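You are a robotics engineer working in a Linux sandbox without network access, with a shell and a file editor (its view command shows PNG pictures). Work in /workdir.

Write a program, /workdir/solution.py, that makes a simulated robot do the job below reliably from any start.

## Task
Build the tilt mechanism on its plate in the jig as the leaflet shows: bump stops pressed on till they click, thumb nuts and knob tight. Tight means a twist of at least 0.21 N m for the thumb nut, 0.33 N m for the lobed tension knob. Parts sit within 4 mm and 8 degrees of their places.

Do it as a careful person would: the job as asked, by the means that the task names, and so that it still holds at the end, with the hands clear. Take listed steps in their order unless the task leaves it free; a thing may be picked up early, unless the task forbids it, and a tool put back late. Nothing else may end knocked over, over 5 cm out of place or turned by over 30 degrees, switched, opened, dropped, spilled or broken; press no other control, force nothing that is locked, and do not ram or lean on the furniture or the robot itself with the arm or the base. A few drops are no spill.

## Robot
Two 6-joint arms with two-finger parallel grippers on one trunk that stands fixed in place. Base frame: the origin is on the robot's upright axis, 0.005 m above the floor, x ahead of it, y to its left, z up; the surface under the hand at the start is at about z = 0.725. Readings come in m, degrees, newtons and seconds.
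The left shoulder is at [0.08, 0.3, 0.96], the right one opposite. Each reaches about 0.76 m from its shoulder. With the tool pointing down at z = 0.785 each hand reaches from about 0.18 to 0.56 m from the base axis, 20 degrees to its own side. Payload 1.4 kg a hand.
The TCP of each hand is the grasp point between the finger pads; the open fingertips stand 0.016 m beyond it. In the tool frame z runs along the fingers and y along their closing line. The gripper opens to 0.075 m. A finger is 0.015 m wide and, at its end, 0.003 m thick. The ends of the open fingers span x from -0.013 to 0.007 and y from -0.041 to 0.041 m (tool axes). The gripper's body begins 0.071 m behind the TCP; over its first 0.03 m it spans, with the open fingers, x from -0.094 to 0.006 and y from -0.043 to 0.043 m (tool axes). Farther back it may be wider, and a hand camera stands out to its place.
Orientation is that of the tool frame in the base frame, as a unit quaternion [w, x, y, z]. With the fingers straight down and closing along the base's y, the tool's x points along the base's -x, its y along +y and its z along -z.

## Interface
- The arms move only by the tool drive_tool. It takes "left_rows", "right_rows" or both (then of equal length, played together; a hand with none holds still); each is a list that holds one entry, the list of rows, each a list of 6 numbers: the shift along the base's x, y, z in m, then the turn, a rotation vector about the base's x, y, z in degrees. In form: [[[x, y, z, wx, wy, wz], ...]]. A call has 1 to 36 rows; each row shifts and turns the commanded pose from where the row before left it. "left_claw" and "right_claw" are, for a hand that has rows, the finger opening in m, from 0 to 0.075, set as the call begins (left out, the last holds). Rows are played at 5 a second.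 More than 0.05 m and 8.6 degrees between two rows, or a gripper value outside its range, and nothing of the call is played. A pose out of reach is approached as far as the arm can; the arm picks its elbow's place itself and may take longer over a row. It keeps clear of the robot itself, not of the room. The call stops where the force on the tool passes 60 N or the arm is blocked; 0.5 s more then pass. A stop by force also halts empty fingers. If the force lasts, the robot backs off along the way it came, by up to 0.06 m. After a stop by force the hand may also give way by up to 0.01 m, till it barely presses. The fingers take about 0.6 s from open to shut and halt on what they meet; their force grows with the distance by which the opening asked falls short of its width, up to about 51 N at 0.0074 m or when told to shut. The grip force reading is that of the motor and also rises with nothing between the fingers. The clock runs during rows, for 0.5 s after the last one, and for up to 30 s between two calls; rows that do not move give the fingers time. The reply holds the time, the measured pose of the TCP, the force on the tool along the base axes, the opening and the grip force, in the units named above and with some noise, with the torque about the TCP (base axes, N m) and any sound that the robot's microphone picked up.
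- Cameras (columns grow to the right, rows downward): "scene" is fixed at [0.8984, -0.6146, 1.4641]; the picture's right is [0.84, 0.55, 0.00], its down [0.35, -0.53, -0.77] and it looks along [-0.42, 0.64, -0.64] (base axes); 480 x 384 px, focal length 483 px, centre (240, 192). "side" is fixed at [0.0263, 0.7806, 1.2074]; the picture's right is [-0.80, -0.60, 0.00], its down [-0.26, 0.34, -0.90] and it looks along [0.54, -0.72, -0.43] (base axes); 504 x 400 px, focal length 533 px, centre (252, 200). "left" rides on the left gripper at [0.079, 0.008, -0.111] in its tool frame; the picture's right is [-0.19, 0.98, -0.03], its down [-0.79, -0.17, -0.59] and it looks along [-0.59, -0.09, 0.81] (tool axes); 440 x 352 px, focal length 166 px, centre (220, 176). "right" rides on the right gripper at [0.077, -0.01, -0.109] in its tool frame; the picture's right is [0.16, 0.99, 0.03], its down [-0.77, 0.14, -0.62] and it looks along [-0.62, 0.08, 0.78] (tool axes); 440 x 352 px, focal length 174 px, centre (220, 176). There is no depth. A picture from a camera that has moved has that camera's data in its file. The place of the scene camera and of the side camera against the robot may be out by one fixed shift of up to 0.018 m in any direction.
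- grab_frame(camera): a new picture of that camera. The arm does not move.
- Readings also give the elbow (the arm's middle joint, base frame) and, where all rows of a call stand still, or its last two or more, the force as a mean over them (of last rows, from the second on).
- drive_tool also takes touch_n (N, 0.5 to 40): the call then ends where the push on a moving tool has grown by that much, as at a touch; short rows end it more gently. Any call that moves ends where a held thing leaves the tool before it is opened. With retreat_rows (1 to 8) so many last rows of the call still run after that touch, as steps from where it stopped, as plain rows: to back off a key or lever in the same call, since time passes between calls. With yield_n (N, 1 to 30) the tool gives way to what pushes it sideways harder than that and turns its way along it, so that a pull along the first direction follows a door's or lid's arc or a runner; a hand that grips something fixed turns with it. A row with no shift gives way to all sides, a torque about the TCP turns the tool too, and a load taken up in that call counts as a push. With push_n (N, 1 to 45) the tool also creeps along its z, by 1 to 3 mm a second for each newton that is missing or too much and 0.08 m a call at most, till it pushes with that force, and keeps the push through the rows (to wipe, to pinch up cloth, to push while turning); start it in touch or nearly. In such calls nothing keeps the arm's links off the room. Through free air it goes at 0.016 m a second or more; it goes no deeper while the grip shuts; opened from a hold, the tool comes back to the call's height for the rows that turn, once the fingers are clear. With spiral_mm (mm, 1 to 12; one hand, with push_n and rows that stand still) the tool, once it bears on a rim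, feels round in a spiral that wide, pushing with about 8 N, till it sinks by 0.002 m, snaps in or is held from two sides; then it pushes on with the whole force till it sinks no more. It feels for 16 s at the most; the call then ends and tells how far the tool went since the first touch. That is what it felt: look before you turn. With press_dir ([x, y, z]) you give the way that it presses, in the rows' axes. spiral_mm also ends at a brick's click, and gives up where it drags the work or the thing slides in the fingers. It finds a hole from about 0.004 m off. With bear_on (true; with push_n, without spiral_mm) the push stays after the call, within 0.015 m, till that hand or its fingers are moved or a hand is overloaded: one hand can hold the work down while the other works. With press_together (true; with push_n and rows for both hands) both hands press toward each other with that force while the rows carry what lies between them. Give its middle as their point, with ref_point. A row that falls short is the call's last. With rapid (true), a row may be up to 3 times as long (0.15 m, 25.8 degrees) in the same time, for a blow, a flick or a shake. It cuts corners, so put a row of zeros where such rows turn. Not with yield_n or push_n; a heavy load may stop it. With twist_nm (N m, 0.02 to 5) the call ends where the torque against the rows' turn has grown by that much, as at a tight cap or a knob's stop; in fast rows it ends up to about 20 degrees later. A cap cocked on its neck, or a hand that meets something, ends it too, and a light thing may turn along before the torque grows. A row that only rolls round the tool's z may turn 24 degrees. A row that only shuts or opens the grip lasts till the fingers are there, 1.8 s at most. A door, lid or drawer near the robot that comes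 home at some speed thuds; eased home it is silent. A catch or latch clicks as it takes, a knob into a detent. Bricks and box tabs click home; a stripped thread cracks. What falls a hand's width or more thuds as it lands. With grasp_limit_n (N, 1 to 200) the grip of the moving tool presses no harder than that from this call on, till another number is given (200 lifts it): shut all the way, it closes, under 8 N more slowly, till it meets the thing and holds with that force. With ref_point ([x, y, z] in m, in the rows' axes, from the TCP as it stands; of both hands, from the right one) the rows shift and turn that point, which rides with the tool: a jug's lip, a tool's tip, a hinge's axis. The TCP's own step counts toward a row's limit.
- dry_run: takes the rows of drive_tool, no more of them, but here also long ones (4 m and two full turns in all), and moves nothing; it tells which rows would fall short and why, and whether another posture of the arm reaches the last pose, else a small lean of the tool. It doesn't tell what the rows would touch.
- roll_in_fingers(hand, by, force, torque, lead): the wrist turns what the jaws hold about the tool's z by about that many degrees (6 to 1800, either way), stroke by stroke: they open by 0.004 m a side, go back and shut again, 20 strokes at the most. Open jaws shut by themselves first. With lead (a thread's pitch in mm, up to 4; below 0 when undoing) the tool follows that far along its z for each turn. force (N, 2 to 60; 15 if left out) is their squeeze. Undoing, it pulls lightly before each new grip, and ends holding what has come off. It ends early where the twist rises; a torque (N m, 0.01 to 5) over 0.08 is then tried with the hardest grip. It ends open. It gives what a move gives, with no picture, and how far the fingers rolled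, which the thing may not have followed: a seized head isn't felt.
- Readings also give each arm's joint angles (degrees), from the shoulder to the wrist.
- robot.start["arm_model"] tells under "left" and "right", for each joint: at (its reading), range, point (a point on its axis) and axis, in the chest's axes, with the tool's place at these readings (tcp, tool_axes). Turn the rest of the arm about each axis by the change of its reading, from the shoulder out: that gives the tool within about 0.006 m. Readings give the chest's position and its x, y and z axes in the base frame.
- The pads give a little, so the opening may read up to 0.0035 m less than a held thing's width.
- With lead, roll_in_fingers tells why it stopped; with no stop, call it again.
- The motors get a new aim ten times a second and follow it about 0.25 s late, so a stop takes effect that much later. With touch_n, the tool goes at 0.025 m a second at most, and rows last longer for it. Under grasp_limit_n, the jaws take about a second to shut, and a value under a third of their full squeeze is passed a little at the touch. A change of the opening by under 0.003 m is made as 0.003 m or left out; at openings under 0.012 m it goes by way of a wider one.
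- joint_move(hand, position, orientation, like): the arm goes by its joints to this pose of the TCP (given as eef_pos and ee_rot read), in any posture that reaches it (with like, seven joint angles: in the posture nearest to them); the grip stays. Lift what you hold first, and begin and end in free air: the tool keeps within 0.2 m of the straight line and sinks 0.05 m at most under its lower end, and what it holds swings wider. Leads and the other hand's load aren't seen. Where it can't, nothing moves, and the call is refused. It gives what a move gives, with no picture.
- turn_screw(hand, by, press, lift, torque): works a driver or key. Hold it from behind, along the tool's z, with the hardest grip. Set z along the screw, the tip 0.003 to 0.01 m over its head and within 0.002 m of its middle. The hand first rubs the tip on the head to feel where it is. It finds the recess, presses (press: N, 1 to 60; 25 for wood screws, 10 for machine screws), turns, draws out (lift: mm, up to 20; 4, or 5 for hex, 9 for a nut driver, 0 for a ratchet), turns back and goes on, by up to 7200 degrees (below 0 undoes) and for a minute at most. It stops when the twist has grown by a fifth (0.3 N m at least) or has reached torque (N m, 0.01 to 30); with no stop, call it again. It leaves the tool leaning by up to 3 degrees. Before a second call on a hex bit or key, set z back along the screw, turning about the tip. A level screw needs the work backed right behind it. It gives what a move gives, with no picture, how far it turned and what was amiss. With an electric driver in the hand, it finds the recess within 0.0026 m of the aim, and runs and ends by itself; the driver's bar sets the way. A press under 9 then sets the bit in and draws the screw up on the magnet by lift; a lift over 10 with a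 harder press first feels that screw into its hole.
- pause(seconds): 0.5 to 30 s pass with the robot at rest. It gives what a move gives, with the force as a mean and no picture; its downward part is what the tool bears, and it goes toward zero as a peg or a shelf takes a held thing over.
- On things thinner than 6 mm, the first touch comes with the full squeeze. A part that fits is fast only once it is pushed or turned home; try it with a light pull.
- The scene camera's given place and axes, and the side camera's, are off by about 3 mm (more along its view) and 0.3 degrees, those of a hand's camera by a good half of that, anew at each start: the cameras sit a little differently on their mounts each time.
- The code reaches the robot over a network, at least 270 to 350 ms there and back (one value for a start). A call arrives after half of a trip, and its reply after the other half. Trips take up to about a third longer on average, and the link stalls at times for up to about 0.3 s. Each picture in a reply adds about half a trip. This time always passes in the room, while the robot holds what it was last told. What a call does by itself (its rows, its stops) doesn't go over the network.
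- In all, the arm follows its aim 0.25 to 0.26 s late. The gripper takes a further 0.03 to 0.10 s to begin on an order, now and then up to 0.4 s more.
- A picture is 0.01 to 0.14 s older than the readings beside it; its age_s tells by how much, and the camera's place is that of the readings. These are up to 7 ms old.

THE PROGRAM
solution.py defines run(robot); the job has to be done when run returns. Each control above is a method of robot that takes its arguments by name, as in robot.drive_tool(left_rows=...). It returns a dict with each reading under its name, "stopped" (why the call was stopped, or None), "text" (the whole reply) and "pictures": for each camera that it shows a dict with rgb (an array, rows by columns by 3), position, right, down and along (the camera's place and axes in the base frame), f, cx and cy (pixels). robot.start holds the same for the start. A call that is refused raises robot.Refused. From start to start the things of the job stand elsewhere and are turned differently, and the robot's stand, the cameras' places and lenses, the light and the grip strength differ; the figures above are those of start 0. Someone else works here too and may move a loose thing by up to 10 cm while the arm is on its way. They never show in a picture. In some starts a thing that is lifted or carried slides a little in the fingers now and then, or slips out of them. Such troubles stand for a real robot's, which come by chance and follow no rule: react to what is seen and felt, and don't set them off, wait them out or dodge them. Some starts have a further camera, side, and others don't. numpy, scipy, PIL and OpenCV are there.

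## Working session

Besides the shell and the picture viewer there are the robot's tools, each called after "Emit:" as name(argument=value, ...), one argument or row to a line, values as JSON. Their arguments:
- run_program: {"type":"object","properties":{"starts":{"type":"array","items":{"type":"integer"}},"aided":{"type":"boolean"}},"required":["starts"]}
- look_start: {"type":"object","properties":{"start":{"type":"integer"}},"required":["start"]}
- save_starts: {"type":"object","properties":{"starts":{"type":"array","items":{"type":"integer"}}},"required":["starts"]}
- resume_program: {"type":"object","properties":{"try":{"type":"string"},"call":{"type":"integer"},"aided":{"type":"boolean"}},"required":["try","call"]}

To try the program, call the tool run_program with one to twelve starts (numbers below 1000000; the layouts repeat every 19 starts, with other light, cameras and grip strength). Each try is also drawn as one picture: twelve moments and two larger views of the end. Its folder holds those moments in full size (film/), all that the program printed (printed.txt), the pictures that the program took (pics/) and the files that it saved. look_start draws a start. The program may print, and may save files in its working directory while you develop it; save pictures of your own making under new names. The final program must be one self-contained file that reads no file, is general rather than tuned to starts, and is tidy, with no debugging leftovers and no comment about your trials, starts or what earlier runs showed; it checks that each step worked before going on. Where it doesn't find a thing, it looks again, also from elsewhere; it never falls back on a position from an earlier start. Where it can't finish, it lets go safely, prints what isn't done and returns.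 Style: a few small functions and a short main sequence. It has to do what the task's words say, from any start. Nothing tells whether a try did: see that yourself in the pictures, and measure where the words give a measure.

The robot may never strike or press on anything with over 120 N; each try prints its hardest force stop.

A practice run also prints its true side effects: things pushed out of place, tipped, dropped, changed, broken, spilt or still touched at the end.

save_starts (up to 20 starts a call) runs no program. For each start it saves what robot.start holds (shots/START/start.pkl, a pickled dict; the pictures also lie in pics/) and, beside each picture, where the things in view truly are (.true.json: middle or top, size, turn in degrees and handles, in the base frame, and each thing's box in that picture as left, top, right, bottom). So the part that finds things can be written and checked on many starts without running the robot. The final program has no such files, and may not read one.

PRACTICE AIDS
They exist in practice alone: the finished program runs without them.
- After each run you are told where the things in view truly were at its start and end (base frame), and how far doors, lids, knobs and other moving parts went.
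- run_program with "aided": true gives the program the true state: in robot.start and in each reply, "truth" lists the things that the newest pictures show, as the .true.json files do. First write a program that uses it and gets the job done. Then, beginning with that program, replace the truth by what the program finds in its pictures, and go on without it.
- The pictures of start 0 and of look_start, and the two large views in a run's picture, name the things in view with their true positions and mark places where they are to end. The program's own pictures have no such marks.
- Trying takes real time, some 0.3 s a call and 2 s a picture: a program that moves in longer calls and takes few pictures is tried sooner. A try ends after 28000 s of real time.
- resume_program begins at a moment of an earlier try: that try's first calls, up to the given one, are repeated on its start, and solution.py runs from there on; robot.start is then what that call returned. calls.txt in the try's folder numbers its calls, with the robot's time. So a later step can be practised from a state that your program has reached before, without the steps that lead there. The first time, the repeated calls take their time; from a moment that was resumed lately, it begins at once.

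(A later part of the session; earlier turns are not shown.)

View /workdir/tmp/all_scene0.png

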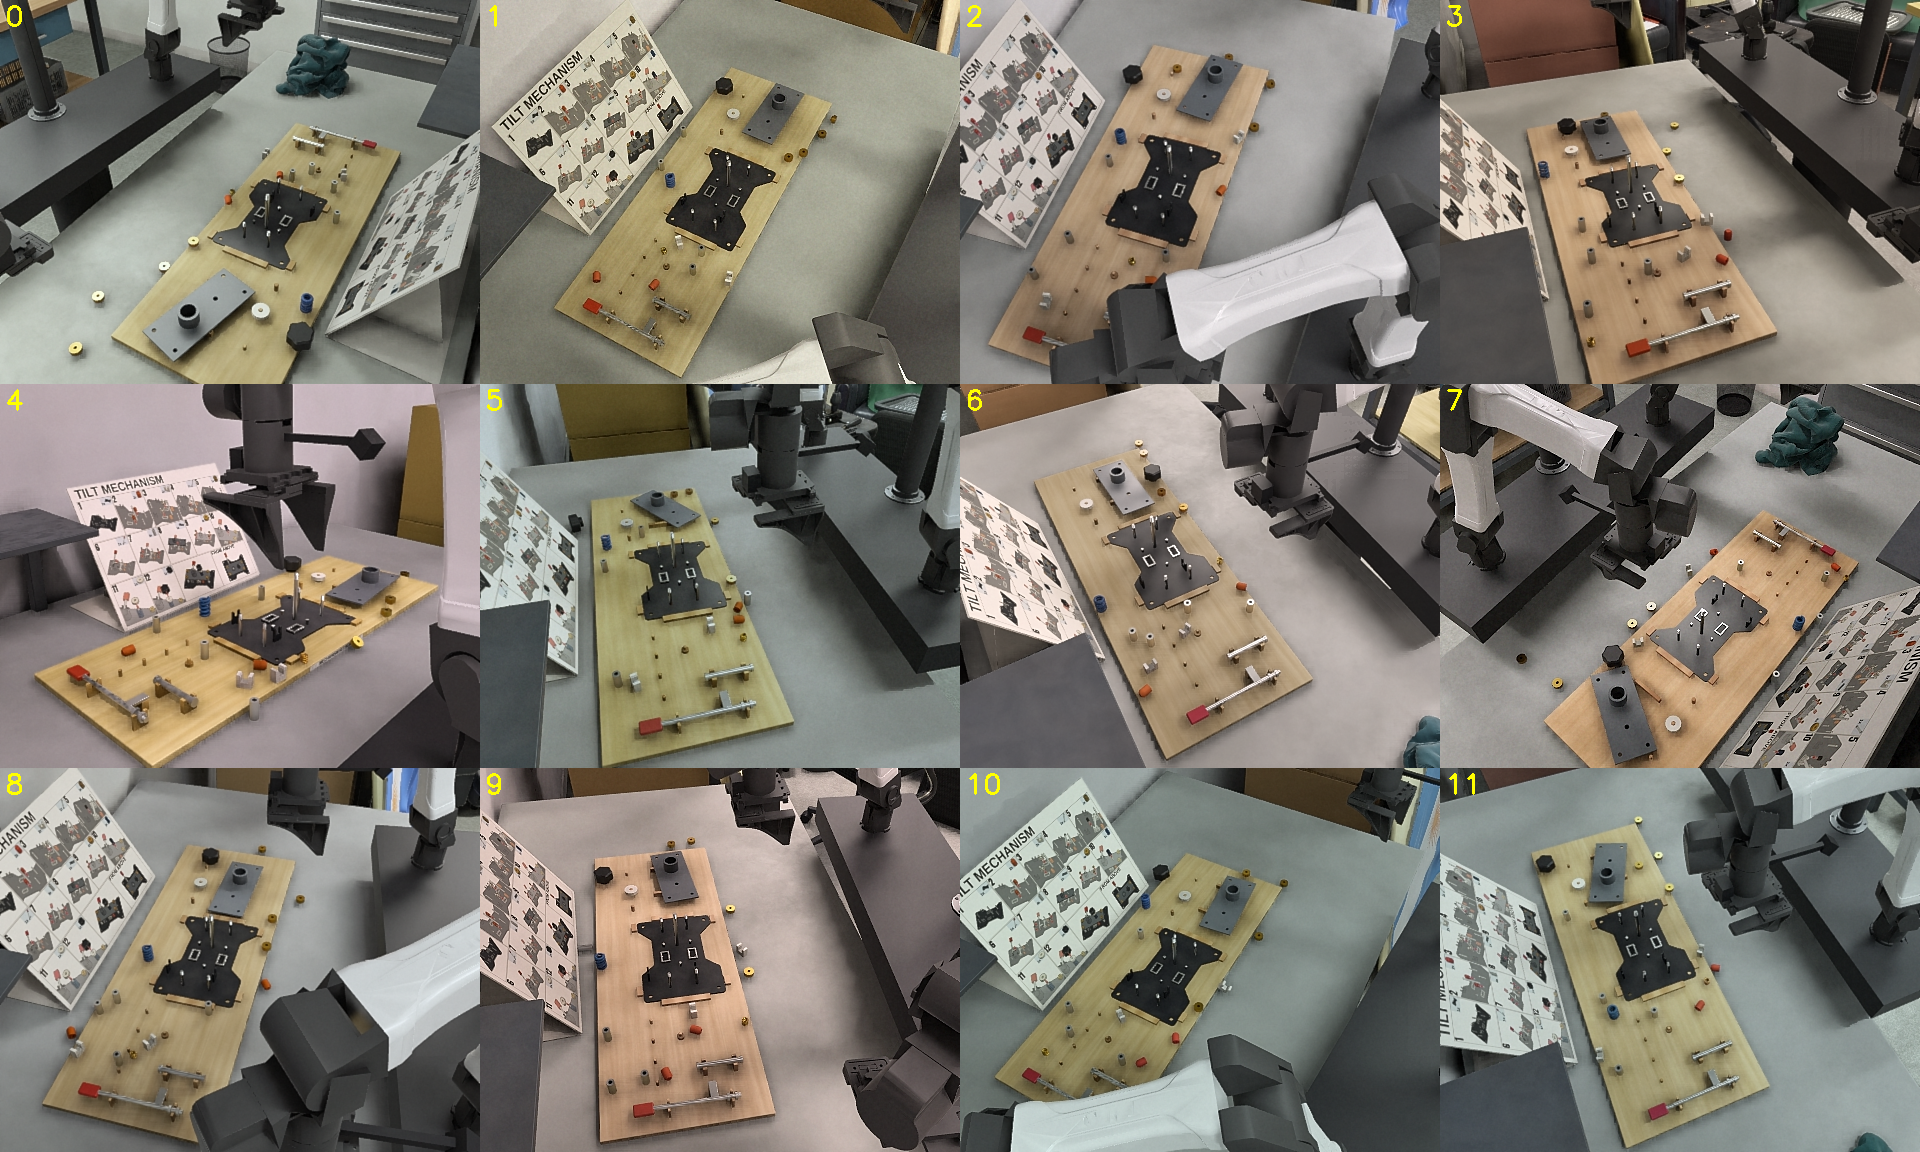

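View /workdir/tmp/all_scene1.png

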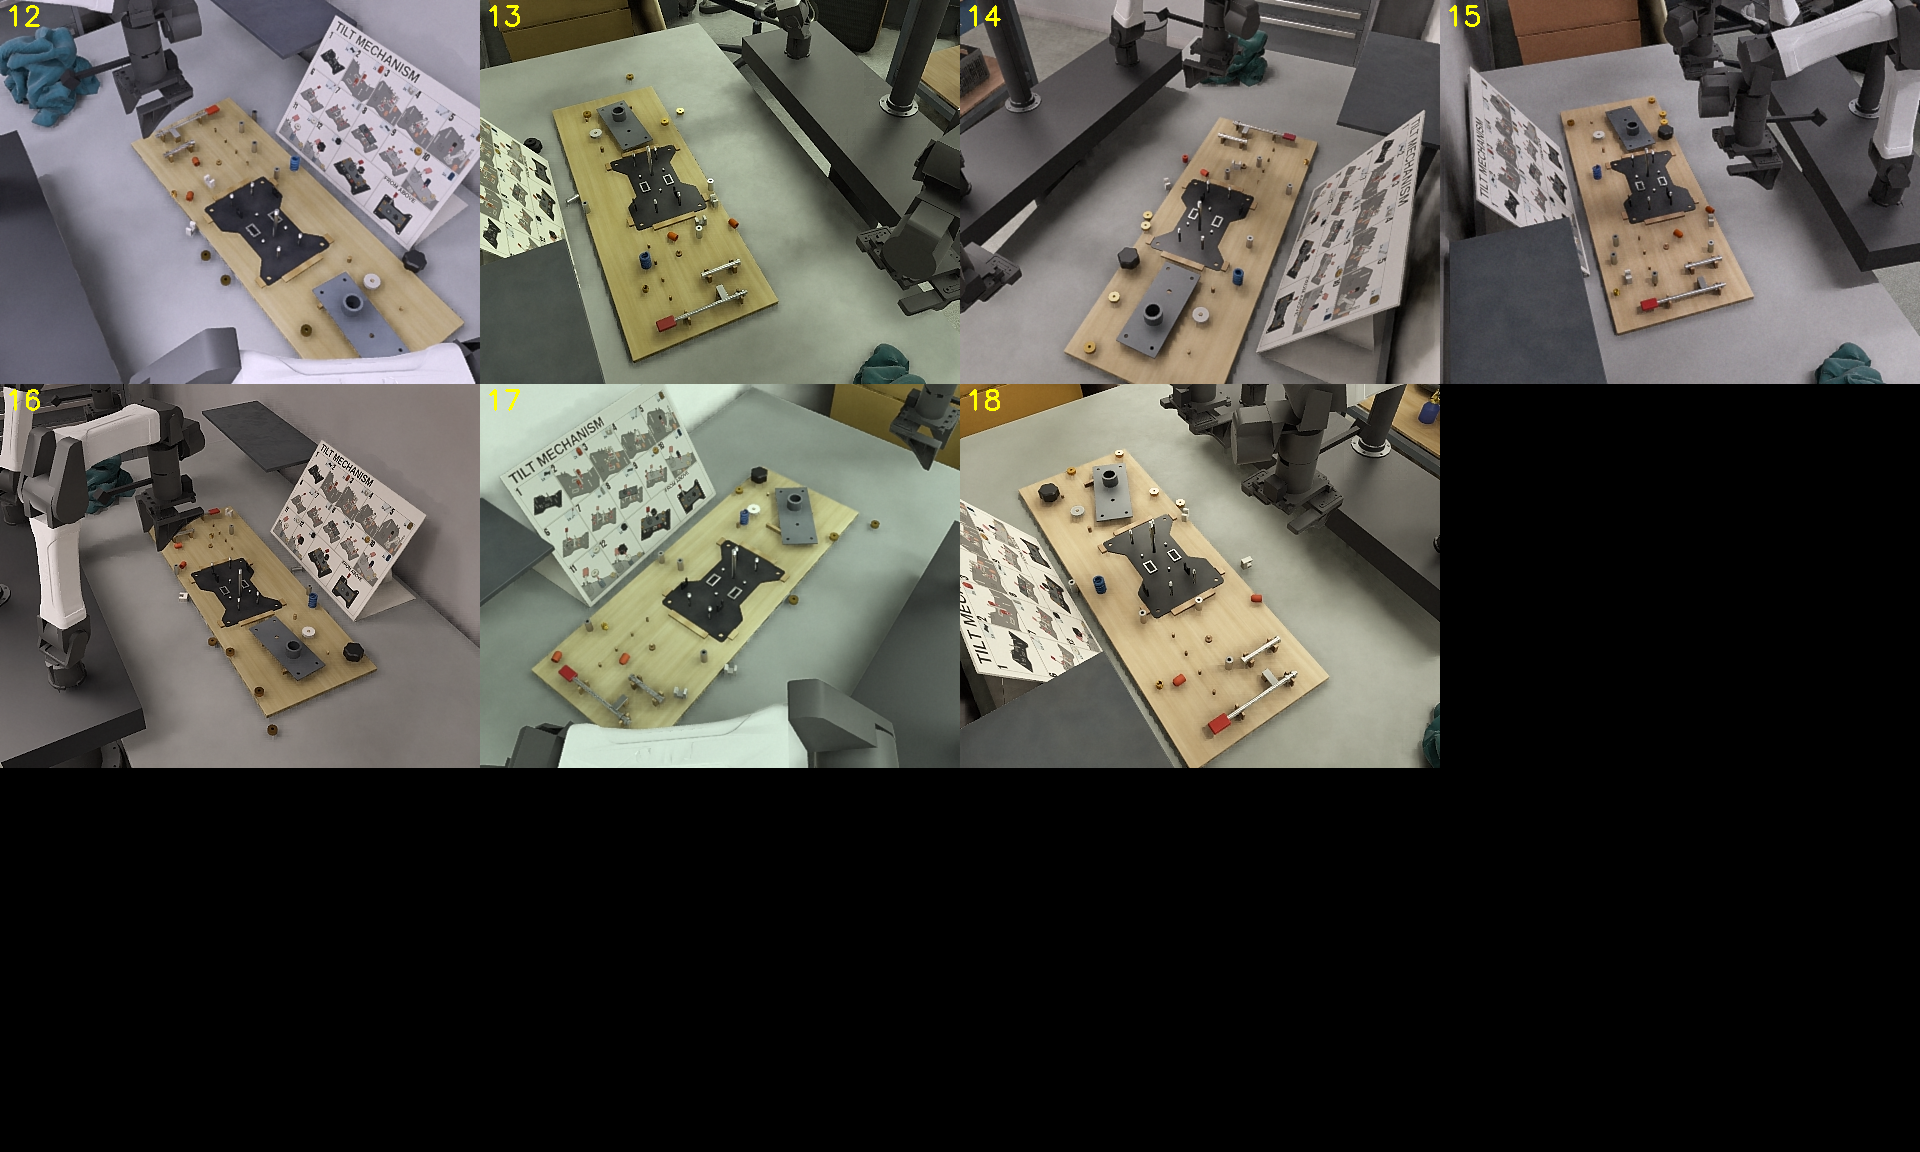

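```bash
cd /workdir; cat > tmp/t.py <<'E'
import json,glob,pickle,collections
T=collections.defaultdict(list)
for i in range(19):
    seen={}
    for f in glob.glob(f'shots/{i}/pics/*.true.json'):
        for t in json.load(open(f))['things']:
            seen[(t['name'],tuple(t.get('centre',t.get('top'))))]=t
    for k,t in seen.items(): T[k[0]].append((i,t))
for n,l in T.items():
    print('==',n,len(l))
    for i,t in l: print(i,t.get('centre'),t['size'],t['yaw'],t['tilt'],t['foot_top_z'],{k:v for k,v in t.items() if k not in('name','centre','size','yaw','tilt','foot_top_z','box')} or '')
E
python3 tmp/t.py > tmp/true.txt; grep == tmp/true.txt; awk '/== (pivot|height|mechanism|thrust|lobed|bump)/{p=1;print;next} /==/{p=0} p' tmp/true.txt
```

```text
== saddle bush 38
== pivot pin 19
== small spring 18
== height lever rod 19
== spacer sleeve 76
== mechanism cover 19
== tension spring 19
== thrust disc 19
== bump stop 38
== thumb nut 39
== pivot pin 19
0 [0.484, 0.367, 0.756] [0.014, 0.083, 0.014] -86.0 9 [0.748, 0.764] 
1 [0.481, 0.292, 0.759] [0.013, 0.079, 0.013] 94.0 9 [0.752, 0.767] 
2 [0.441, 0.36, 0.769] [0.014, 0.083, 0.014] 95.0 9 [0.761, 0.777] 
3 [0.481, 0.326, 0.753] [0.014, 0.082, 0.014] 88.0 9 [0.746, 0.761] 
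4 [0.471, 0.299, 0.76] [0.014, 0.082, 0.014] -90.0 9 [0.752, 0.768] 
5 [0.448, 0.343, 0.76] [0.014, 0.084, 0.014] -88.0 9 [0.752, 0.768] 
6 [0.467, 0.295, 0.766] [0.014, 0.082, 0.014] -87.0 9 [0.758, 0.773] 
7 [0.485, 0.171, 0.75] [0.013, 0.079, 0.013] -96.0 9 [0.743, 0.758] 
8 [0.494, 0.227, 0.766] [0.013, 0.08, 0.013] 83.0 9 [0.759, 0.774] 
9 [0.468, 0.236, 0.764] [0.013, 0.078, 0.013] -86.0 9 [0.757, 0.772] 
10 [0.49, 0.309, 0.76] [0.013, 0.078, 0.013] -85.0 9 [0.753, 0.767] 
11 [0.47, 0.362, 0.758] [0.014, 0.082, 0.014] 90.0 9 [0.75, 0.766] 
12 [0.462, 0.317, 0.755] [0.013, 0.078, 0.013] -84.0 9 [0.748, 0.762] 
13 [0.493, 0.195, 0.756] [0.013, 0.081, 0.013] -89.0 9 [0.749, 0.764] 
14 [0.428, 0.254, 0.754] [0.013, 0.081, 0.013] 96.0 9 [0.746, 0.762] 
15 [0.455, 0.31, 0.75] [0.013, 0.081, 0.013] 95.0 9 [0.743, 0.758] 
16 [0.474, 0.178, 0.756] [0.013, 0.079, 0.013] -90.0 9 [0.749, 0.764] 
17 [0.481, 0.198, 0.76] [0.013, 0.081, 0.013] 87.0 9 [0.753, 0.768] 
18 [0.457, 0.231, 0.768] [0.014, 0.083, 0.014] -91.0 9 [0.76, 0.775] 
== height lever rod 19
0 [0.547, 0.428, 0.756] [0.044, 0.182, 0.014] -86.0 0 [0.749, 0.763] 
1 [0.541, 0.35, 0.759] [0.042, 0.173, 0.013] -86.0 0 [0.753, 0.766] 
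2 [0.503, 0.424, 0.769] [0.045, 0.184, 0.014] -85.0 0 [0.762, 0.776] 
3 [0.549, 0.381, 0.753] [0.044, 0.181, 0.014] -92.0 0 [0.747, 0.76] 
4 [0.536, 0.356, 0.76] [0.044, 0.181, 0.014] -90.0 0 [0.753, 0.767] 
5 [0.513, 0.403, 0.76] [0.045, 0.184, 0.014] -88.0 0 [0.753, 0.767] 
6 [0.53, 0.355, 0.766] [0.044, 0.18, 0.014] -87.0 0 [0.759, 0.772] 
7 [0.554, 0.218, 0.75] [0.042, 0.173, 0.013] -96.0 0 [0.744, 0.757] 
8 [0.565, 0.274, 0.766] [0.043, 0.176, 0.013] -97.0 0 [0.759, 0.773] 
9 [0.526, 0.294, 0.764] [0.042, 0.171, 0.013] -86.0 0 [0.758, 0.771] 
10 [0.547, 0.368, 0.76] [0.042, 0.172, 0.013] -85.0 0 [0.754, 0.767] 
11 [0.536, 0.418, 0.758] [0.044, 0.181, 0.014] -90.0 0 [0.751, 0.765] 
12 [0.518, 0.377, 0.755] [0.042, 0.171, 0.013] -84.0 0 [0.749, 0.761] 
13 [0.557, 0.252, 0.756] [0.043, 0.178, 0.013] -89.0 0 [0.75, 0.763] 
14 [0.486, 0.316, 0.754] [0.043, 0.178, 0.013] -84.0 0 [0.747, 0.761] 
15 [0.515, 0.371, 0.75] [0.043, 0.178, 0.013] -85.0 0 [0.744, 0.757] 
16 [0.537, 0.233, 0.756] [0.042, 0.174, 0.013] -90.0 0 [0.75, 0.763] 
17 [0.549, 0.25, 0.76] [0.043, 0.178, 0.013] -93.0 0 [0.754, 0.767] 
18 [0.525, 0.287, 0.768] [0.044, 0.182, 0.014] -91.0 0 [0.761, 0.775] 
== mechanism cover 19
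0 [0.562, -0.205, 0.764] [0.195, 0.083, 0.03] 79.0 0 [0.749, 0.779] 
1 [0.552, -0.248, 0.767] [0.185, 0.079, 0.028] 92.0 0 [0.753, 0.781] 
2 [0.527, -0.216, 0.777] [0.197, 0.083, 0.03] 89.0 0 [0.762, 0.792] 
3 [0.508, -0.223, 0.761] [0.194, 0.082, 0.029] 88.0 0 [0.747, 0.776] 
4 [0.494, -0.239, 0.768] [0.194, 0.082, 0.029] 96.0 0 [0.753, 0.783] 
5 [0.497, -0.231, 0.768] [0.197, 0.084, 0.03] 124.0 0 [0.754, 0.783] 
6 [0.525, -0.236, 0.773] [0.193, 0.082, 0.029] 95.0 0 [0.759, 0.788] 
7 [0.46, -0.37, 0.755] [0.185, 0.079, 0.028] -34.0 6 [0.732, 0.777] 
8 [0.469, -0.278, 0.774] [0.188, 0.08, 0.029] 81.0 0 [0.759, 0.788] 
9 [0.528, -0.285, 0.772] [0.183, 0.078, 0.028] 100.0 0 [0.758, 0.786] 
10 [0.551, -0.207, 0.768] [0.184, 0.078, 0.028] 101.0 0 [0.754, 0.782] 
11 [0.515, -0.166, 0.766] [0.194, 0.082, 0.029] -112.0 0 [0.751, 0.781] 
12 [0.566, -0.211, 0.762] [0.183, 0.078, 0.028] -89.0 0 [0.749, 0.776] 
13 [0.553, -0.32, 0.764] [0.191, 0.081, 0.029] 98.0 0 [0.75, 0.779] 
14 [0.534, -0.262, 0.762] [0.19, 0.081, 0.029] 94.0 0 [0.747, 0.776] 
15 [0.539, -0.2, 0.758] [0.19, 0.081, 0.029] -78.0 0 [0.744, 0.773] 
16 [0.523, -0.338, 0.764] [0.186, 0.079, 0.028] 97.0 0 [0.75, 0.778] 
17 [0.487, -0.357, 0.768] [0.19, 0.081, 0.029] 126.0 0 [0.754, 0.783] 
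18 [0.476, -0.308, 0.776] [0.195, 0.083, 0.03] 66.0 0 [0.761, 0.79] 
== thrust disc 19
0 [0.65, -0.146, 0.747] [0.032, 0.032, 0.008] -86.0 0 [0.743, 0.751] 
1 [0.635, -0.196, 0.751] [0.03, 0.03, 0.007] -86.0 0 [0.747, 0.755] 
2 [0.617, -0.153, 0.76] [0.032, 0.032, 0.008] -85.0 0 [0.756, 0.764] 
3 [0.594, -0.196, 0.745] [0.031, 0.031, 0.008] -92.0 0 [0.741, 0.748] 
4 [0.598, -0.219, 0.751] [0.031, 0.031, 0.008] -90.0 0 [0.747, 0.755] 
5 [0.6, -0.18, 0.752] [0.032, 0.032, 0.008] -88.0 0 [0.748, 0.755] 
6 [0.624, -0.214, 0.757] [0.031, 0.031, 0.008] -87.0 0 [0.753, 0.761] 
7 [0.555, -0.336, 0.742] [0.03, 0.03, 0.007] -96.0 0 [0.738, 0.746] 
8 [0.557, -0.289, 0.758] [0.03, 0.03, 0.008] -97.0 0 [0.754, 0.761] 
9 [0.626, -0.245, 0.756] [0.03, 0.03, 0.007] -86.0 0 [0.752, 0.76] 
10 [0.656, -0.172, 0.752] [0.03, 0.03, 0.007] -85.0 0 [0.748, 0.755] 
11 [0.597, -0.158, 0.749] [0.031, 0.031, 0.008] 117.0 0 [0.745, 0.753] 
12 [0.635, -0.159, 0.747] [0.03, 0.03, 0.007] -84.0 0 [0.743, 0.75] 
13 [0.629, -0.313, 0.748] [0.031, 0.031, 0.008] -112.0 0 [0.744, 0.752] 
14 [0.609, -0.239, 0.746] [0.031, 0.031, 0.008] -84.0 0 [0.742, 0.749] 
15 [0.627, -0.186, 0.742] [0.031, 0.031, 0.008] -85.0 0 [0.738, 0.746] 
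16 [0.596, -0.32, 0.748] [0.03, 0.03, 0.008] -90.0 0 [0.744, 0.751] 
17 [0.58, -0.318, 0.752] [0.031, 0.031, 0.008] -93.0 0 [0.748, 0.756] 
18 [0.574, -0.294, 0.759] [0.032, 0.032, 0.008] -91.0 0 [0.755, 0.763] 
== bump stop 38
0 [0.483, 0.219, 0.745] [0.016, 0.016, 0.021] -157.0 90 [0.737, 0.753] 
0 [0.431, 0.075, 0.745] [0.016, 0.016, 0.021] -132.0 90 [0.737, 0.753] 
1 [0.647, 0.311, 0.749] [0.015, 0.015, 0.02] -69.0 90 [0.742, 0.757] 
1 [0.54, 0.266, 0.749] [0.015, 0.015, 0.02] -106.0 90 [0.742, 0.757] 
2 [0.398, 0.038, 0.758] [0.016, 0.016, 0.021] 98.0 90 [0.75, 0.766] 
2 [0.441, 0.271, 0.758] [0.016, 0.016, 0.021] 25.0 90 [0.75, 0.766] 
3 [0.377, 0.197, 0.733] [0.016, 0.016, 0.021] -169.0 0 [0.723, 0.744] 
3 [0.422, 0.261, 0.743] [0.016, 0.016, 0.021] 134.0 90 [0.735, 0.75] 
4 [0.442, 0.152, 0.749] [0.016, 0.016, 0.021] 155.0 90 [0.742, 0.757] 
4 [0.628, 0.268, 0.749] [0.016, 0.016, 0.021] 146.0 90 [0.742, 0.757] 
5 [0.399, 0.214, 0.75] [0.016, 0.016, 0.021] 174.0 90 [0.742, 0.757] 
5 [0.392, 0.178, 0.75] [0.016, 0.016, 0.021] -128.0 90 [0.742, 0.757] 
6 [0.406, 0.16, 0.755] [0.016, 0.016, 0.02] 142.0 90 [0.747, 0.763] 
6 [0.666, 0.29, 0.755] [0.016, 0.016, 0.02] -163.0 90 [0.747, 0.763] 
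7 [0.389, 0.074, 0.732] [0.015, 0.015, 0.02] 177.0 138 [0.719, 0.744] 
7 [0.659, 0.192, 0.74] [0.015, 0.015, 0.02] 131.0 90 [0.732, 0.747] 
8 [0.374, -0.004, 0.744] [0.015, 0.015, 0.02] -60.0 90 [0.737, 0.752] 
8 [0.717, 0.155, 0.744] [0.015, 0.015, 0.02] 30.0 90 [0.736, 0.753] 
9 [0.503, 0.158, 0.754] [0.015, 0.015, 0.019] 160.0 90 [0.747, 0.762] 
9 [0.557, 0.243, 0.754] [0.015, 0.015, 0.019] 129.0 90 [0.747, 0.762] 
10 [0.442, 0.163, 0.75] [0.015, 0.015, 0.02] -109.0 90 [0.742, 0.757] 
10 [0.466, 0.245, 0.75] [0.015, 0.015, 0.02] 108.0 90 [0.742, 0.757] 
11 [0.379, 0.183, 0.735] [0.016, 0.016, 0.021] -32.0 90 [0.728, 0.743] 
11 [0.45, 0.259, 0.747] [0.016, 0.016, 0.021] -152.0 90 [0.739, 0.755] 
12 [0.482, 0.274, 0.745] [0.015, 0.015, 0.019] 142.0 90 [0.737, 0.752] 
12 [0.428, 0.191, 0.745] [0.015, 0.015, 0.019] 80.0 90 [0.737, 0.752] 
13 [0.421, 0.092, 0.746] [0.015, 0.015, 0.02] -166.0 88 [0.735, 0.756] 
13 [0.553, 0.075, 0.746] [0.015, 0.015, 0.02] -147.0 89 [0.735, 0.756] 
14 [0.348, 0.137, 0.734] [0.015, 0.015, 0.02] -165.0 180 [0.724, 0.745] 
14 [0.421, 0.109, 0.744] [0.015, 0.015, 0.02] -18.0 90 [0.736, 0.751] 
15 [0.488, 0.211, 0.74] [0.015, 0.015, 0.02] 134.0 90 [0.732, 0.748] 
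15 [0.4, 0.152, 0.74] [0.015, 0.015, 0.02] -64.0 90 [0.732, 0.748] 
16 [0.428, 0.053, 0.746] [0.015, 0.015, 0.02] 124.0 90 [0.738, 0.753] 
16 [0.447, 0.14, 0.746] [0.015, 0.015, 0.02] 167.0 90 [0.738, 0.753] 
17 [0.561, 0.171, 0.75] [0.015, 0.015, 0.02] -89.0 90 [0.742, 0.758] 
17 [0.672, 0.241, 0.75] [0.015, 0.015, 0.02] 118.0 90 [0.742, 0.758] 
18 [0.61, 0.191, 0.757] [0.016, 0.016, 0.021] 97.0 89 [0.746, 0.768] 
18 [0.387, 0.132, 0.757] [0.016, 0.016, 0.021] -128.0 89 [0.746, 0.768] 
```

```bash
cd /workdir; awk '/== (saddle|small|spacer|tension|thumb)/{p=1;print;next} /==/{p=0} p' tmp/true.txt | awk '{ if ($1=="==") print; else {gsub(/[\[\],]/,""); printf "%s:(%s %s %s) sz%s y%s t%s | ", $1,$2,$3,$4,$7,$8,$9; if (++n%3==0) printf "\n"} }'
```

```text
== saddle bush 38
0:(0.404 0.287 0.736) sz0.022 y99.0 t0 | 0:(0.613 0.298 0.748) sz0.022 y118.0 t0 | 1:(0.549 0.166 0.752) sz0.021 y137.0 t0 | 
1:(0.423 0.182 0.752) sz0.021 y-71.0 t0 | 2:(0.415 -0.102 0.761) sz0.022 y-108.0 t0 | 2:(0.594 0.381 0.761) sz0.022 y106.0 t0 | 
3:(0.481 0.227 0.746) sz0.022 y-160.0 t0 | 3:(0.403 0.153 0.746) sz0.022 y166.0 t0 | 4:(0.427 0.203 0.752) sz0.022 y29.0 t0 | 
4:(0.403 0.155 0.752) sz0.022 y-93.0 t0 | 5:(0.606 0.326 0.753) sz0.022 y104.0 t0 | 5:(0.457 0.221 0.753) sz0.022 y92.0 t0 | 
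6:(0.64 0.251 0.758) sz0.021 y-172.0 t0 | 6:(0.554 0.21 0.758) sz0.021 y-155.0 t0 | 7:(0.395 -0.236 0.743) sz0.021 y43.0 t0 | 
7:(0.371 -0.007 0.731) sz0.021 y-42.0 t0 | 8:(0.686 0.198 0.759) sz0.021 y73.0 t0 | 8:(0.565 0.167 0.759) sz0.021 y55.0 t0 | 
9:(0.396 -0.041 0.746) sz0.02 y-54.0 t0 | 9:(0.505 0.116 0.757) sz0.02 y-83.0 t0 | 10:(0.564 0.186 0.753) sz0.02 y153.0 t0 | 
10:(0.43 0.0 0.745) sz0.02 y-170.0 t35 | 11:(0.678 0.283 0.75) sz0.022 y78.0 t0 | 11:(0.395 0.137 0.75) sz0.022 y51.0 t0 | 
12:(0.481 0.204 0.748) sz0.02 y101.0 t0 | 12:(0.396 0.119 0.736) sz0.02 y-146.0 t0 | 13:(0.484 0.063 0.749) sz0.021 y-3.0 t0 | 
13:(0.435 0.019 0.749) sz0.021 y89.0 t0 | 14:(0.357 0.035 0.735) sz0.021 y-44.0 t0 | 14:(0.48 0.171 0.747) sz0.021 y-165.0 t0 | 
15:(0.616 0.308 0.743) sz0.021 y-88.0 t0 | 15:(0.406 0.189 0.743) sz0.021 y-101.0 t0 | 16:(0.652 0.227 0.749) sz0.021 y-58.0 t0 | 
16:(0.384 -0.057 0.733) sz0.021 y-119.0 t90 | 17:(0.383 0.07 0.741) sz0.021 y-154.0 t0 | 17:(0.428 0.167 0.753) sz0.021 y-155.0 t0 | 
18:(0.342 0.045 0.749) sz0.022 y-104.0 t90 | 18:(0.376 -0.141 0.76) sz0.022 y-137.0 t0 | == small spring 18
0:(0.414 0.116 0.733) sz0.015 y56.0 t0 | 
1:(0.567 0.196 0.749) sz0.014 y-120.0 t0 | 2:(0.492 0.25 0.758) sz0.015 y-90.0 t0 | 3:(0.683 0.346 0.742) sz0.015 y-148.0 t0 | 
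4:(0.407 0.086 0.749) sz0.015 y146.0 t0 | 5:(0.402 0.261 0.749) sz0.015 y-111.0 t0 | 6:(0.414 0.079 0.754) sz0.015 y49.0 t0 | 
8:(0.588 0.195 0.755) sz0.014 y-179.0 t0 | 9:(0.414 0.147 0.754) sz0.014 y-17.0 t0 | 10:(0.636 0.332 0.749) sz0.014 y135.0 t0 | 
11:(0.414 0.212 0.747) sz0.015 y20.0 t0 | 12:(0.402 0.213 0.744) sz0.014 y-131.0 t0 | 13:(0.642 0.174 0.745) sz0.014 y32.0 t0 | 
14:(0.629 0.275 0.743) sz0.014 y-100.0 t0 | 15:(0.646 0.339 0.739) sz0.014 y148.0 t0 | 16:(0.553 0.143 0.745) sz0.014 y47.0 t0 | 
17:(0.645 0.136 0.749) sz0.014 y121.0 t0 | 18:(0.642 0.178 0.756) sz0.015 y-108.0 t0 | == spacer sleeve 76
0:(0.539 0.275 0.752) sz0.03 y7.0 t0 | 
0:(0.512 0.227 0.752) sz0.03 y34.0 t0 | 0:(0.614 0.24 0.752) sz0.03 y105.0 t0 | 0:(0.662 0.148 0.752) sz0.03 y53.0 t0 | 
1:(0.492 0.203 0.756) sz0.028 y-3.0 t0 | 1:(0.5 0.159 0.756) sz0.028 y-175.0 t0 | 1:(0.692 0.024 0.756) sz0.028 y-56.0 t0 | 
1:(0.704 -0.084 0.756) sz0.028 y-104.0 t0 | 2:(0.642 0.345 0.765) sz0.03 y101.0 t0 | 2:(0.436 0.218 0.765) sz0.03 y-143.0 t0 | 
2:(0.621 0.255 0.765) sz0.03 y67.0 t0 | 2:(0.639 0.065 0.765) sz0.03 y-145.0 t0 | 3:(0.672 0.288 0.749) sz0.029 y96.0 t0 | 
3:(0.553 0.236 0.749) sz0.029 y38.0 t0 | 3:(0.638 0.173 0.749) sz0.029 y-70.0 t0 | 3:(0.634 0.082 0.749) sz0.029 y-102.0 t0 | 
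4:(0.377 0.238 0.745) sz0.029 y29.0 t0 | 4:(0.531 0.187 0.756) sz0.029 y-46.0 t0 | 4:(0.66 0.183 0.756) sz0.029 y113.0 t0 | 
4:(0.621 -0.055 0.756) sz0.029 y167.0 t0 | 5:(0.635 0.316 0.756) sz0.03 y75.0 t0 | 5:(0.366 0.153 0.745) sz0.03 y7.0 t0 | 
5:(0.656 -0.004 0.756) sz0.03 y110.0 t0 | 5:(0.566 -0.125 0.756) sz0.03 y-102.0 t0 | 6:(0.528 0.164 0.762) sz0.029 y-139.0 t0 | 
6:(0.416 0.215 0.762) sz0.029 y-55.0 t0 | 6:(0.621 0.204 0.762) sz0.029 y35.0 t0 | 6:(0.646 0.178 0.762) sz0.029 y143.0 t0 | 
7:(0.65 0.147 0.746) sz0.028 y-159.0 t0 | 7:(0.47 0.063 0.746) sz0.028 y-50.0 t0 | 7:(0.669 -0.139 0.735) sz0.028 y-154.0 t0 | 
7:(0.685 0.038 0.735) sz0.028 y178.0 t0 | 8:(0.474 0.082 0.762) sz0.029 y-154.0 t0 | 8:(0.609 0.21 0.762) sz0.029 y150.0 t0 | 
8:(0.677 0.106 0.762) sz0.029 y-20.0 t0 | 8:(0.651 0.077 0.762) sz0.029 y-121.0 t0 | 9:(0.593 0.25 0.761) sz0.028 y2.0 t0 | 
9:(0.647 0.262 0.761) sz0.028 y169.0 t0 | 9:(0.719 -0.082 0.742) sz0.028 y-86.0 t90 | 9:(0.659 0.157 0.761) sz0.028 y-41.0 t0 | 
10:(0.497 0.263 0.756) sz0.028 y77.0 t0 | 10:(0.624 0.273 0.756) sz0.028 y4.0 t0 | 10:(0.665 0.231 0.756) sz0.028 y78.0 t0 | 
10:(0.668 -0.012 0.756) sz0.028 y53.0 t0 | 11:(0.652 0.328 0.754) sz0.029 y-148.0 t0 | 11:(0.546 0.241 0.754) sz0.029 y0.0 t0 | 
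11:(0.635 0.169 0.754) sz0.029 y-73.0 t0 | 11:(0.65 -0.071 0.754) sz0.029 y-135.0 t0 | 12:(0.621 0.312 0.751) sz0.028 y-128.0 t0 | 
12:(0.672 0.341 0.74) sz0.028 y-3.0 t0 | 12:(0.618 0.151 0.751) sz0.028 y89.0 t0 | 12:(0.615 0.243 0.751) sz0.028 y60.0 t0 | 
13:(0.499 0.092 0.753) sz0.029 y-164.0 t0 | 13:(0.425 -0.026 0.753) sz0.029 y52.0 t0 | 13:(0.704 -0.069 0.753) sz0.029 y116.0 t0 | 
13:(0.727 -0.125 0.733) sz0.029 y-70.0 t90 | 14:(0.526 0.207 0.75) sz0.029 y2.0 t0 | 14:(0.477 0.126 0.75) sz0.029 y151.0 t0 | 
14:(0.616 -0.039 0.75) sz0.029 y-142.0 t0 | 14:(0.63 0.153 0.75) sz0.029 y-5.0 t0 | 15:(0.428 0.267 0.747) sz0.029 y47.0 t0 | 
15:(0.562 0.324 0.747) sz0.029 y54.0 t0 | 15:(0.629 0.207 0.747) sz0.029 y16.0 t0 | 15:(0.64 0.256 0.747) sz0.029 y-102.0 t0 | 
16:(0.615 0.135 0.752) sz0.028 y-15.0 t0 | 16:(0.401 0.033 0.752) sz0.028 y-104.0 t0 | 16:(0.675 -0.196 0.752) sz0.028 y38.0 t0 | 
16:(0.705 -0.088 0.733) sz0.028 y-105.0 t90 | 17:(0.668 0.155 0.757) sz0.029 y-129.0 t0 | 17:(0.437 0.081 0.757) sz0.029 y-40.0 t0 | 
17:(0.615 -0.076 0.757) sz0.029 y25.0 t0 | 17:(0.663 -0.068 0.757) sz0.029 y179.0 t0 | 18:(0.491 0.081 0.764) sz0.03 y-58.0 t0 | 
18:(0.52 0.217 0.764) sz0.03 y172.0 t0 | 18:(0.674 -0.108 0.752) sz0.03 y31.0 t0 | 18:(0.596 0.045 0.764) sz0.03 y-102.0 t0 | 
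== tension spring 19
0:(0.713 -0.093 0.757) sz0.039 y16.0 t0 | 1:(0.649 0.051 0.76) sz0.037 y-95.0 t0 | 2:(0.645 0.002 0.77) sz0.04 y-180.0 t0 | 
3:(0.67 -0.126 0.754) sz0.039 y106.0 t0 | 4:(0.646 0.08 0.761) sz0.039 y-90.0 t0 | 5:(0.651 -0.089 0.761) sz0.04 y-152.0 t0 | 
6:(0.681 0.088 0.767) sz0.039 y172.0 t0 | 7:(0.655 -0.007 0.751) sz0.037 y105.0 t0 | 8:(0.62 -0.038 0.767) sz0.038 y-129.0 t0 | 
9:(0.68 -0.017 0.765) sz0.037 y-156.0 t0 | 10:(0.719 -0.097 0.761) sz0.037 y24.0 t0 | 11:(0.625 0.21 0.759) sz0.039 y158.0 t0 | 
12:(0.665 0.153 0.756) sz0.037 y0.0 t0 | 13:(0.624 0.12 0.757) sz0.039 y-122.0 t0 | 14:(0.635 -0.134 0.755) sz0.038 y-50.0 t0 | 
15:(0.647 -0.024 0.751) sz0.038 y-94.0 t0 | 16:(0.659 -0.239 0.757) sz0.038 y142.0 t0 | 17:(0.579 -0.275 0.761) sz0.038 y-48.0 t0 | 
18:(0.63 -0.068 0.769) sz0.039 y4.0 t0 | == thumb nut 39
0:(0.431 -0.151 0.732) sz0.013 y-64.0 t0 | 0:(0.444 -0.073 0.744) sz0.013 y139.0 t0 | 
1:(0.438 -0.177 0.748) sz0.012 y10.0 t0 | 1:(0.46 -0.147 0.748) sz0.012 y126.0 t0 | 2:(0.625 -0.244 0.757) sz0.013 y-23.0 t0 | 
2:(0.396 -0.154 0.745) sz0.013 y55.0 t0 | 3:(0.4 0.004 0.741) sz0.013 y102.0 t0 | 3:(0.38 -0.127 0.729) sz0.013 y-12.0 t0 | 
4:(0.399 -0.161 0.748) sz0.013 y67.0 t0 | 4:(0.384 -0.032 0.739) sz0.013 y-150.0 t34 | 5:(0.387 0.094 0.748) sz0.013 y57.0 t0 | 
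5:(0.372 -0.166 0.736) sz0.013 y87.0 t0 | 6:(0.444 -0.18 0.753) sz0.013 y-3.0 t0 | 6:(0.418 -0.106 0.753) sz0.013 y141.0 t0 | 
7:(0.358 -0.142 0.727) sz0.012 y-123.0 t0 | 7:(0.351 -0.202 0.727) sz0.012 y-32.0 t0 | 7:(0.211 -0.4 0.727) sz0.012 y1.0 t0 | 
8:(0.379 -0.188 0.754) sz0.012 y-173.0 t0 | 8:(0.383 -0.1 0.754) sz0.012 y-122.0 t0 | 9:(0.389 0.02 0.742) sz0.012 y-5.0 t0 | 
9:(0.405 -0.172 0.742) sz0.012 y-144.0 t0 | 10:(0.445 0.077 0.748) sz0.012 y76.0 t0 | 10:(0.444 -0.171 0.737) sz0.012 y96.0 t0 | 
11:(0.392 -0.061 0.746) sz0.013 y-173.0 t0 | 11:(0.437 -0.16 0.746) sz0.013 y-143.0 t0 | 12:(0.402 -0.018 0.732) sz0.012 y4.0 t0 | 
12:(0.394 0.049 0.732) sz0.012 y53.0 t0 | 13:(0.632 -0.404 0.744) sz0.013 y-94.0 t0 | 13:(0.449 -0.293 0.744) sz0.013 y-124.0 t0 | 
14:(0.373 -0.073 0.731) sz0.012 y-103.0 t0 | 14:(0.393 -0.109 0.742) sz0.012 y179.0 t0 | 15:(0.439 -0.208 0.738) sz0.012 y119.0 t0 | 
15:(0.698 -0.263 0.738) sz0.012 y165.0 t0 | 16:(0.385 -0.235 0.733) sz0.012 y45.0 t0 | 16:(0.404 -0.292 0.744) sz0.012 y157.0 t0 | 
17:(0.648 -0.358 0.748) sz0.012 y-17.0 t0 | 17:(0.369 -0.146 0.737) sz0.012 y75.0 t0 | 18:(0.356 -0.192 0.744) sz0.013 y-154.0 t0 | 
18:(0.393 -0.25 0.755) sz0.013 y-161.0 t0 | 
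```

Emit:
look_start(
  start=7,
)

```text
t: 0.0
left_eef_pos: [0.3571, 0.4842, 0.9463]
left_ee_rot: [0.0, -0.002, 1.0, 0.006]
left_force: [-0.2, -0.4, 0.9]
left_ft_torque: [0.0, 0.0, 0.01]
left_gripper_width: 0.0749
left_grip_force: 0.2
left_joint angles: [-28.1, 25.6, 0.0, 80.8, 73.3, 90.6, -28.0]
left_elbow: [0.1781, 0.363, 1.1979]
right_eef_pos: [0.3426, -0.1957, 0.9475]
right_ee_rot: [0.0, 0.001, 1.0, 0.002]
right_force: [-0.3, -0.3, -0.6]
right_ft_torque: [-0.01, -0.03, 0.01]
right_gripper_width: 0.0749
right_grip_force: 0.0
right_joint angles: [17.6, 15.8, 0.0, 94.0, 70.2, 89.8, 17.7]
right_elbow: [0.148, -0.2721, 1.214]
chest position: [0.0001, 0.0, 0.9601]
chest axes: [[1.0, 0.0, 0.0], [0.0, 1.0, 0.0], [0.0, 0.0, 1.0]]
pictures: runs/002_start7/pics/000_scene.png, runs/002_start7/pics/000_right.png, runs/002_start7/pics/000_left.png, runs/002_start7/pics/000_side.png
```

```bash
cd /workdir; cat > tmp/m2.py <<'E'
import cv2,numpy as np
ims=[cv2.resize(cv2.imread(f'runs/002_start7/pics/000_{c}.png'),(960,768),interpolation=cv2.INTER_CUBIC) for c in ['scene','side']]
cv2.imwrite('tmp/a.png',np.hstack(ims))
E
python3 tmp/m2.py; python3 - <<'E'
import pickle,numpy as np
for i in range(19):
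    s=pickle.load(open(f'/workdir/shots/{i}/start.pkl','rb'))
    P=s['pictures']
    out=f'{i} '
    for c in ['scene','side']:
        out+=f"{c} {np.round(P[c]['position'],2)} f{P[c]['f']:.0f} " if c in P else ''
    for h in ['left','right']:
        from scipy.spatial.transform import Rotation as R
        q=s[h+'_ee_rot']; r=R.from_quat(q[1:]+q[:1]).as_matrix()
        out+=f"{h[0]} {np.round(r.T@(P[h]['position']-s[h+'_eef_pos']),3)} {np.round(r.T@P[h]['along'],2)} f{P[h]['f']:.0f} "
    print(out)
E
```

```text
0 scene [ 0.9  -0.61  1.46] f483 side [0.03 0.78 1.21] f533 l [ 0.08   0.007 -0.111] [-0.59 -0.09  0.81] f166 r [ 0.077 -0.009 -0.11 ] [-0.62  0.08  0.78] f174 
1 scene [0.22 0.57 1.7 ] f528 side [-0.17  0.75  1.06] f514 l [ 0.082  0.007 -0.111] [-0.62 -0.02  0.79] f180 r [ 0.083 -0.013 -0.108] [-0.65  0.13  0.75] f176 
2 scene [0.21 0.6  1.65] f528 side [ 0.23 -0.89  1.07] f550 l [ 0.078  0.008 -0.107] [-0.55 -0.12  0.82] f170 r [ 0.084 -0.012 -0.112] [-0.59  0.03  0.81] f190 
3 scene [0.74 0.84 1.39] f501 side [-0.09  0.82  1.2 ] f550 l [ 0.083  0.005 -0.108] [-0.55 -0.01  0.83] f192 r [ 0.086 -0.01  -0.111] [-0.63  0.12  0.77] f180 
4 scene [-0.03  0.68  1.18] f528 side [0.6  0.81 1.22] f464 l [ 0.077  0.005 -0.108] [-0.66 -0.12  0.74] f163 r [ 0.087 -0.009 -0.11 ] [-0.65  0.    0.76] f167 
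5 scene [0.56 0.79 1.35] f432 side [-0.08  1.11  1.2 ] f550 l [ 0.085  0.013 -0.111] [-0.59 -0.02  0.81] f180 r [ 0.08  -0.008 -0.112] [-0.65  0.03  0.76] f172 
6 scene [0.71 0.62 1.49] f446 side [0.17 0.77 1.24] f525 l [ 0.082  0.002 -0.109] [-0.57 -0.1   0.81] f178 r [ 0.079 -0.006 -0.11 ] [-0.62  0.04  0.78] f199 
7 scene [ 0.74 -0.55  1.59] f447 side [-0.16 -1.08  1.26] f550 l [ 0.086  0.006 -0.111] [-0.59 -0.12  0.79] f188 r [ 0.081 -0.002 -0.108] [-0.64  0.1   0.76] f203 
8 scene [0.35 0.68 1.54] f528 side [-0.05 -0.81  1.11] f548 l [ 0.081  0.012 -0.107] [-0.55 -0.12  0.83] f164 r [ 0.078 -0.01  -0.111] [-0.58  0.04  0.82] f172 
9 scene [0.53 0.72 1.53] f528 side [ 0.14 -0.83  1.21] f477 l [ 0.079  0.007 -0.107] [-0.64 -0.11  0.76] f187 r [ 0.083 -0.014 -0.112] [-0.61  0.05  0.79] f166 
10 scene [0.1  0.57 1.68] f528 side [-0.46  0.99  1.18] f550 l [ 0.081  0.004 -0.11 ] [-0.55 -0.01  0.84] f173 r [ 0.084 -0.006 -0.112] [-0.62  0.13  0.78] f179 
11 scene [0.63 0.61 1.6 ] f437 side [-0.03  0.79  1.16] f550 l [ 0.079  0.009 -0.107] [-0.67 -0.04  0.74] f196 r [ 0.081 -0.012 -0.112] [-0.65  0.11  0.75] f175 
12 scene [ 0.19 -0.46  1.62] f528 side [0.01 0.66 1.23] f543 l [ 0.08   0.002 -0.111] [-0.63 -0.05  0.78] f178 r [ 0.079 -0.011 -0.112] [-0.58  0.07  0.81] f186 
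13 scene [0.68 0.67 1.55] f467 side [-0.05  0.66  1.3 ] f550 l [ 0.08   0.013 -0.107] [-0.65 -0.02  0.76] f197 r [ 0.081 -0.003 -0.113] [-0.62 -0.01  0.79] f195 
14 scene [ 0.81 -0.62  1.53] f448 side [-0.08  1.04  1.23] f550 l [ 0.085  0.003 -0.109] [-0.6  -0.07  0.79] f188 r [ 0.085 -0.003 -0.108] [-0.63  0.06  0.78] f200 
15 scene [0.65 0.97 1.65] f528 side [ 0.22 -0.74  1.18] f483 l [ 0.081  0.012 -0.109] [-0.59 -0.08  0.8 ] f196 r [ 0.08  -0.008 -0.11 ] [-0.66  0.01  0.75] f197 
16 scene [ 0.06 -1.04  1.65] f528 side [-0.09 -0.81  1.1 ] f534 l [ 0.085  0.004 -0.109] [-0.67 -0.09  0.74] f178 r [ 0.083 -0.002 -0.108] [-0.66  0.02  0.75] f172 
17 scene [0.12 0.49 1.63] f528 side [0.15 1.21 1.14] f550 l [ 0.077  0.012 -0.108] [-0.61 -0.04  0.79] f163 r [ 0.084 -0.007 -0.111] [-0.66  0.06  0.75] f201 
18 scene [0.76 0.5  1.51] f452 side [0.17 0.78 1.07] f494 l [ 0.083  0.011 -0.107] [-0.66 -0.01  0.76] f182 r [ 0.084 -0.012 -0.107] [-0.56  0.09  0.82] f162 
```

View /workdir/tmp/a.png

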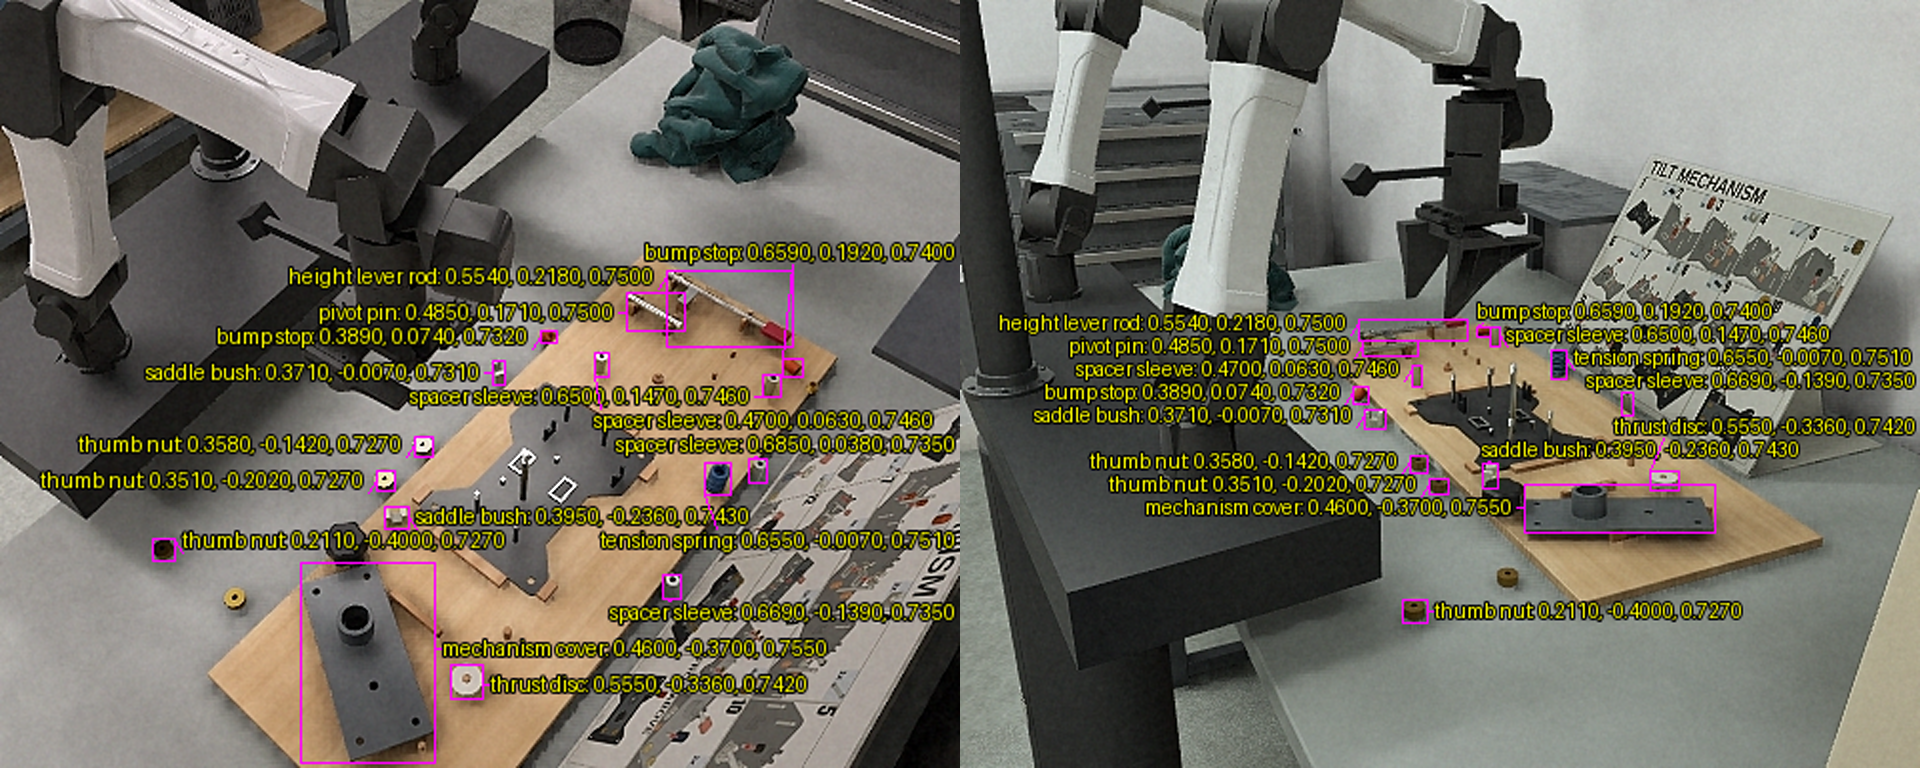

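```bash
cd /workdir; cat > solution.py <<'E'
import numpy as np, time, os, pickle
from scipy.spatial.transform import Rotation as Rot

def pose(r,h):
    q=r[h+'_ee_rot']; return np.array(r[h+'_eef_pos']), Rot.from_quat([*q[1:],q[0]])
DOWN=Rot.from_matrix([[-1,0,0],[0,1,0],[0,0,-1]])
def run(robot):
    print(os.getcwd(), os.listdir('.'), [a for a in dir(robot) if not a.startswith('_')])
    cmd={h:pose(robot.start,h) for h in ('left','right')}
    def go(h,p,R,claw=None):
        p0,R0=cmd[h]; d=np.array(p)-p0; w=(R*R0.inv()).as_rotvec(degrees=True)
        n=int(max(np.linalg.norm(d)/0.03,np.linalg.norm(w)/7))+1
        rows=[[*(d/n),*(w/n)]]*n+[[0]*6]*2
        t=time.time()
        r=robot.drive_tool(**{h+'_rows':[[list(map(float,x)) for x in rows]]})
        cmd[h]=(np.array(p),R)
        print('GO',h,np.round(p,3),'real',round(time.time()-t,2),list(r['pictures']));print(r['text'])
        return r
    for h,ys in (('left',[0.22,0.13,0.05]),('right',[-0.05,0.03])):
        for y in ys:
            for x,z,pitch in ((0.70,0.93,-25),(0.68,0.86,-25)):
                go(h,[x,y,z],Rot.from_euler('y',pitch,degrees=True)*DOWN)
                t=time.time(); r=robot.grab_frame(camera=h); print('grab',time.time()-t, r['text'])
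        go(h,[0.35,0.35 if h=='left' else -0.35,0.98],DOWN)
E
```

```text
(no output)
```

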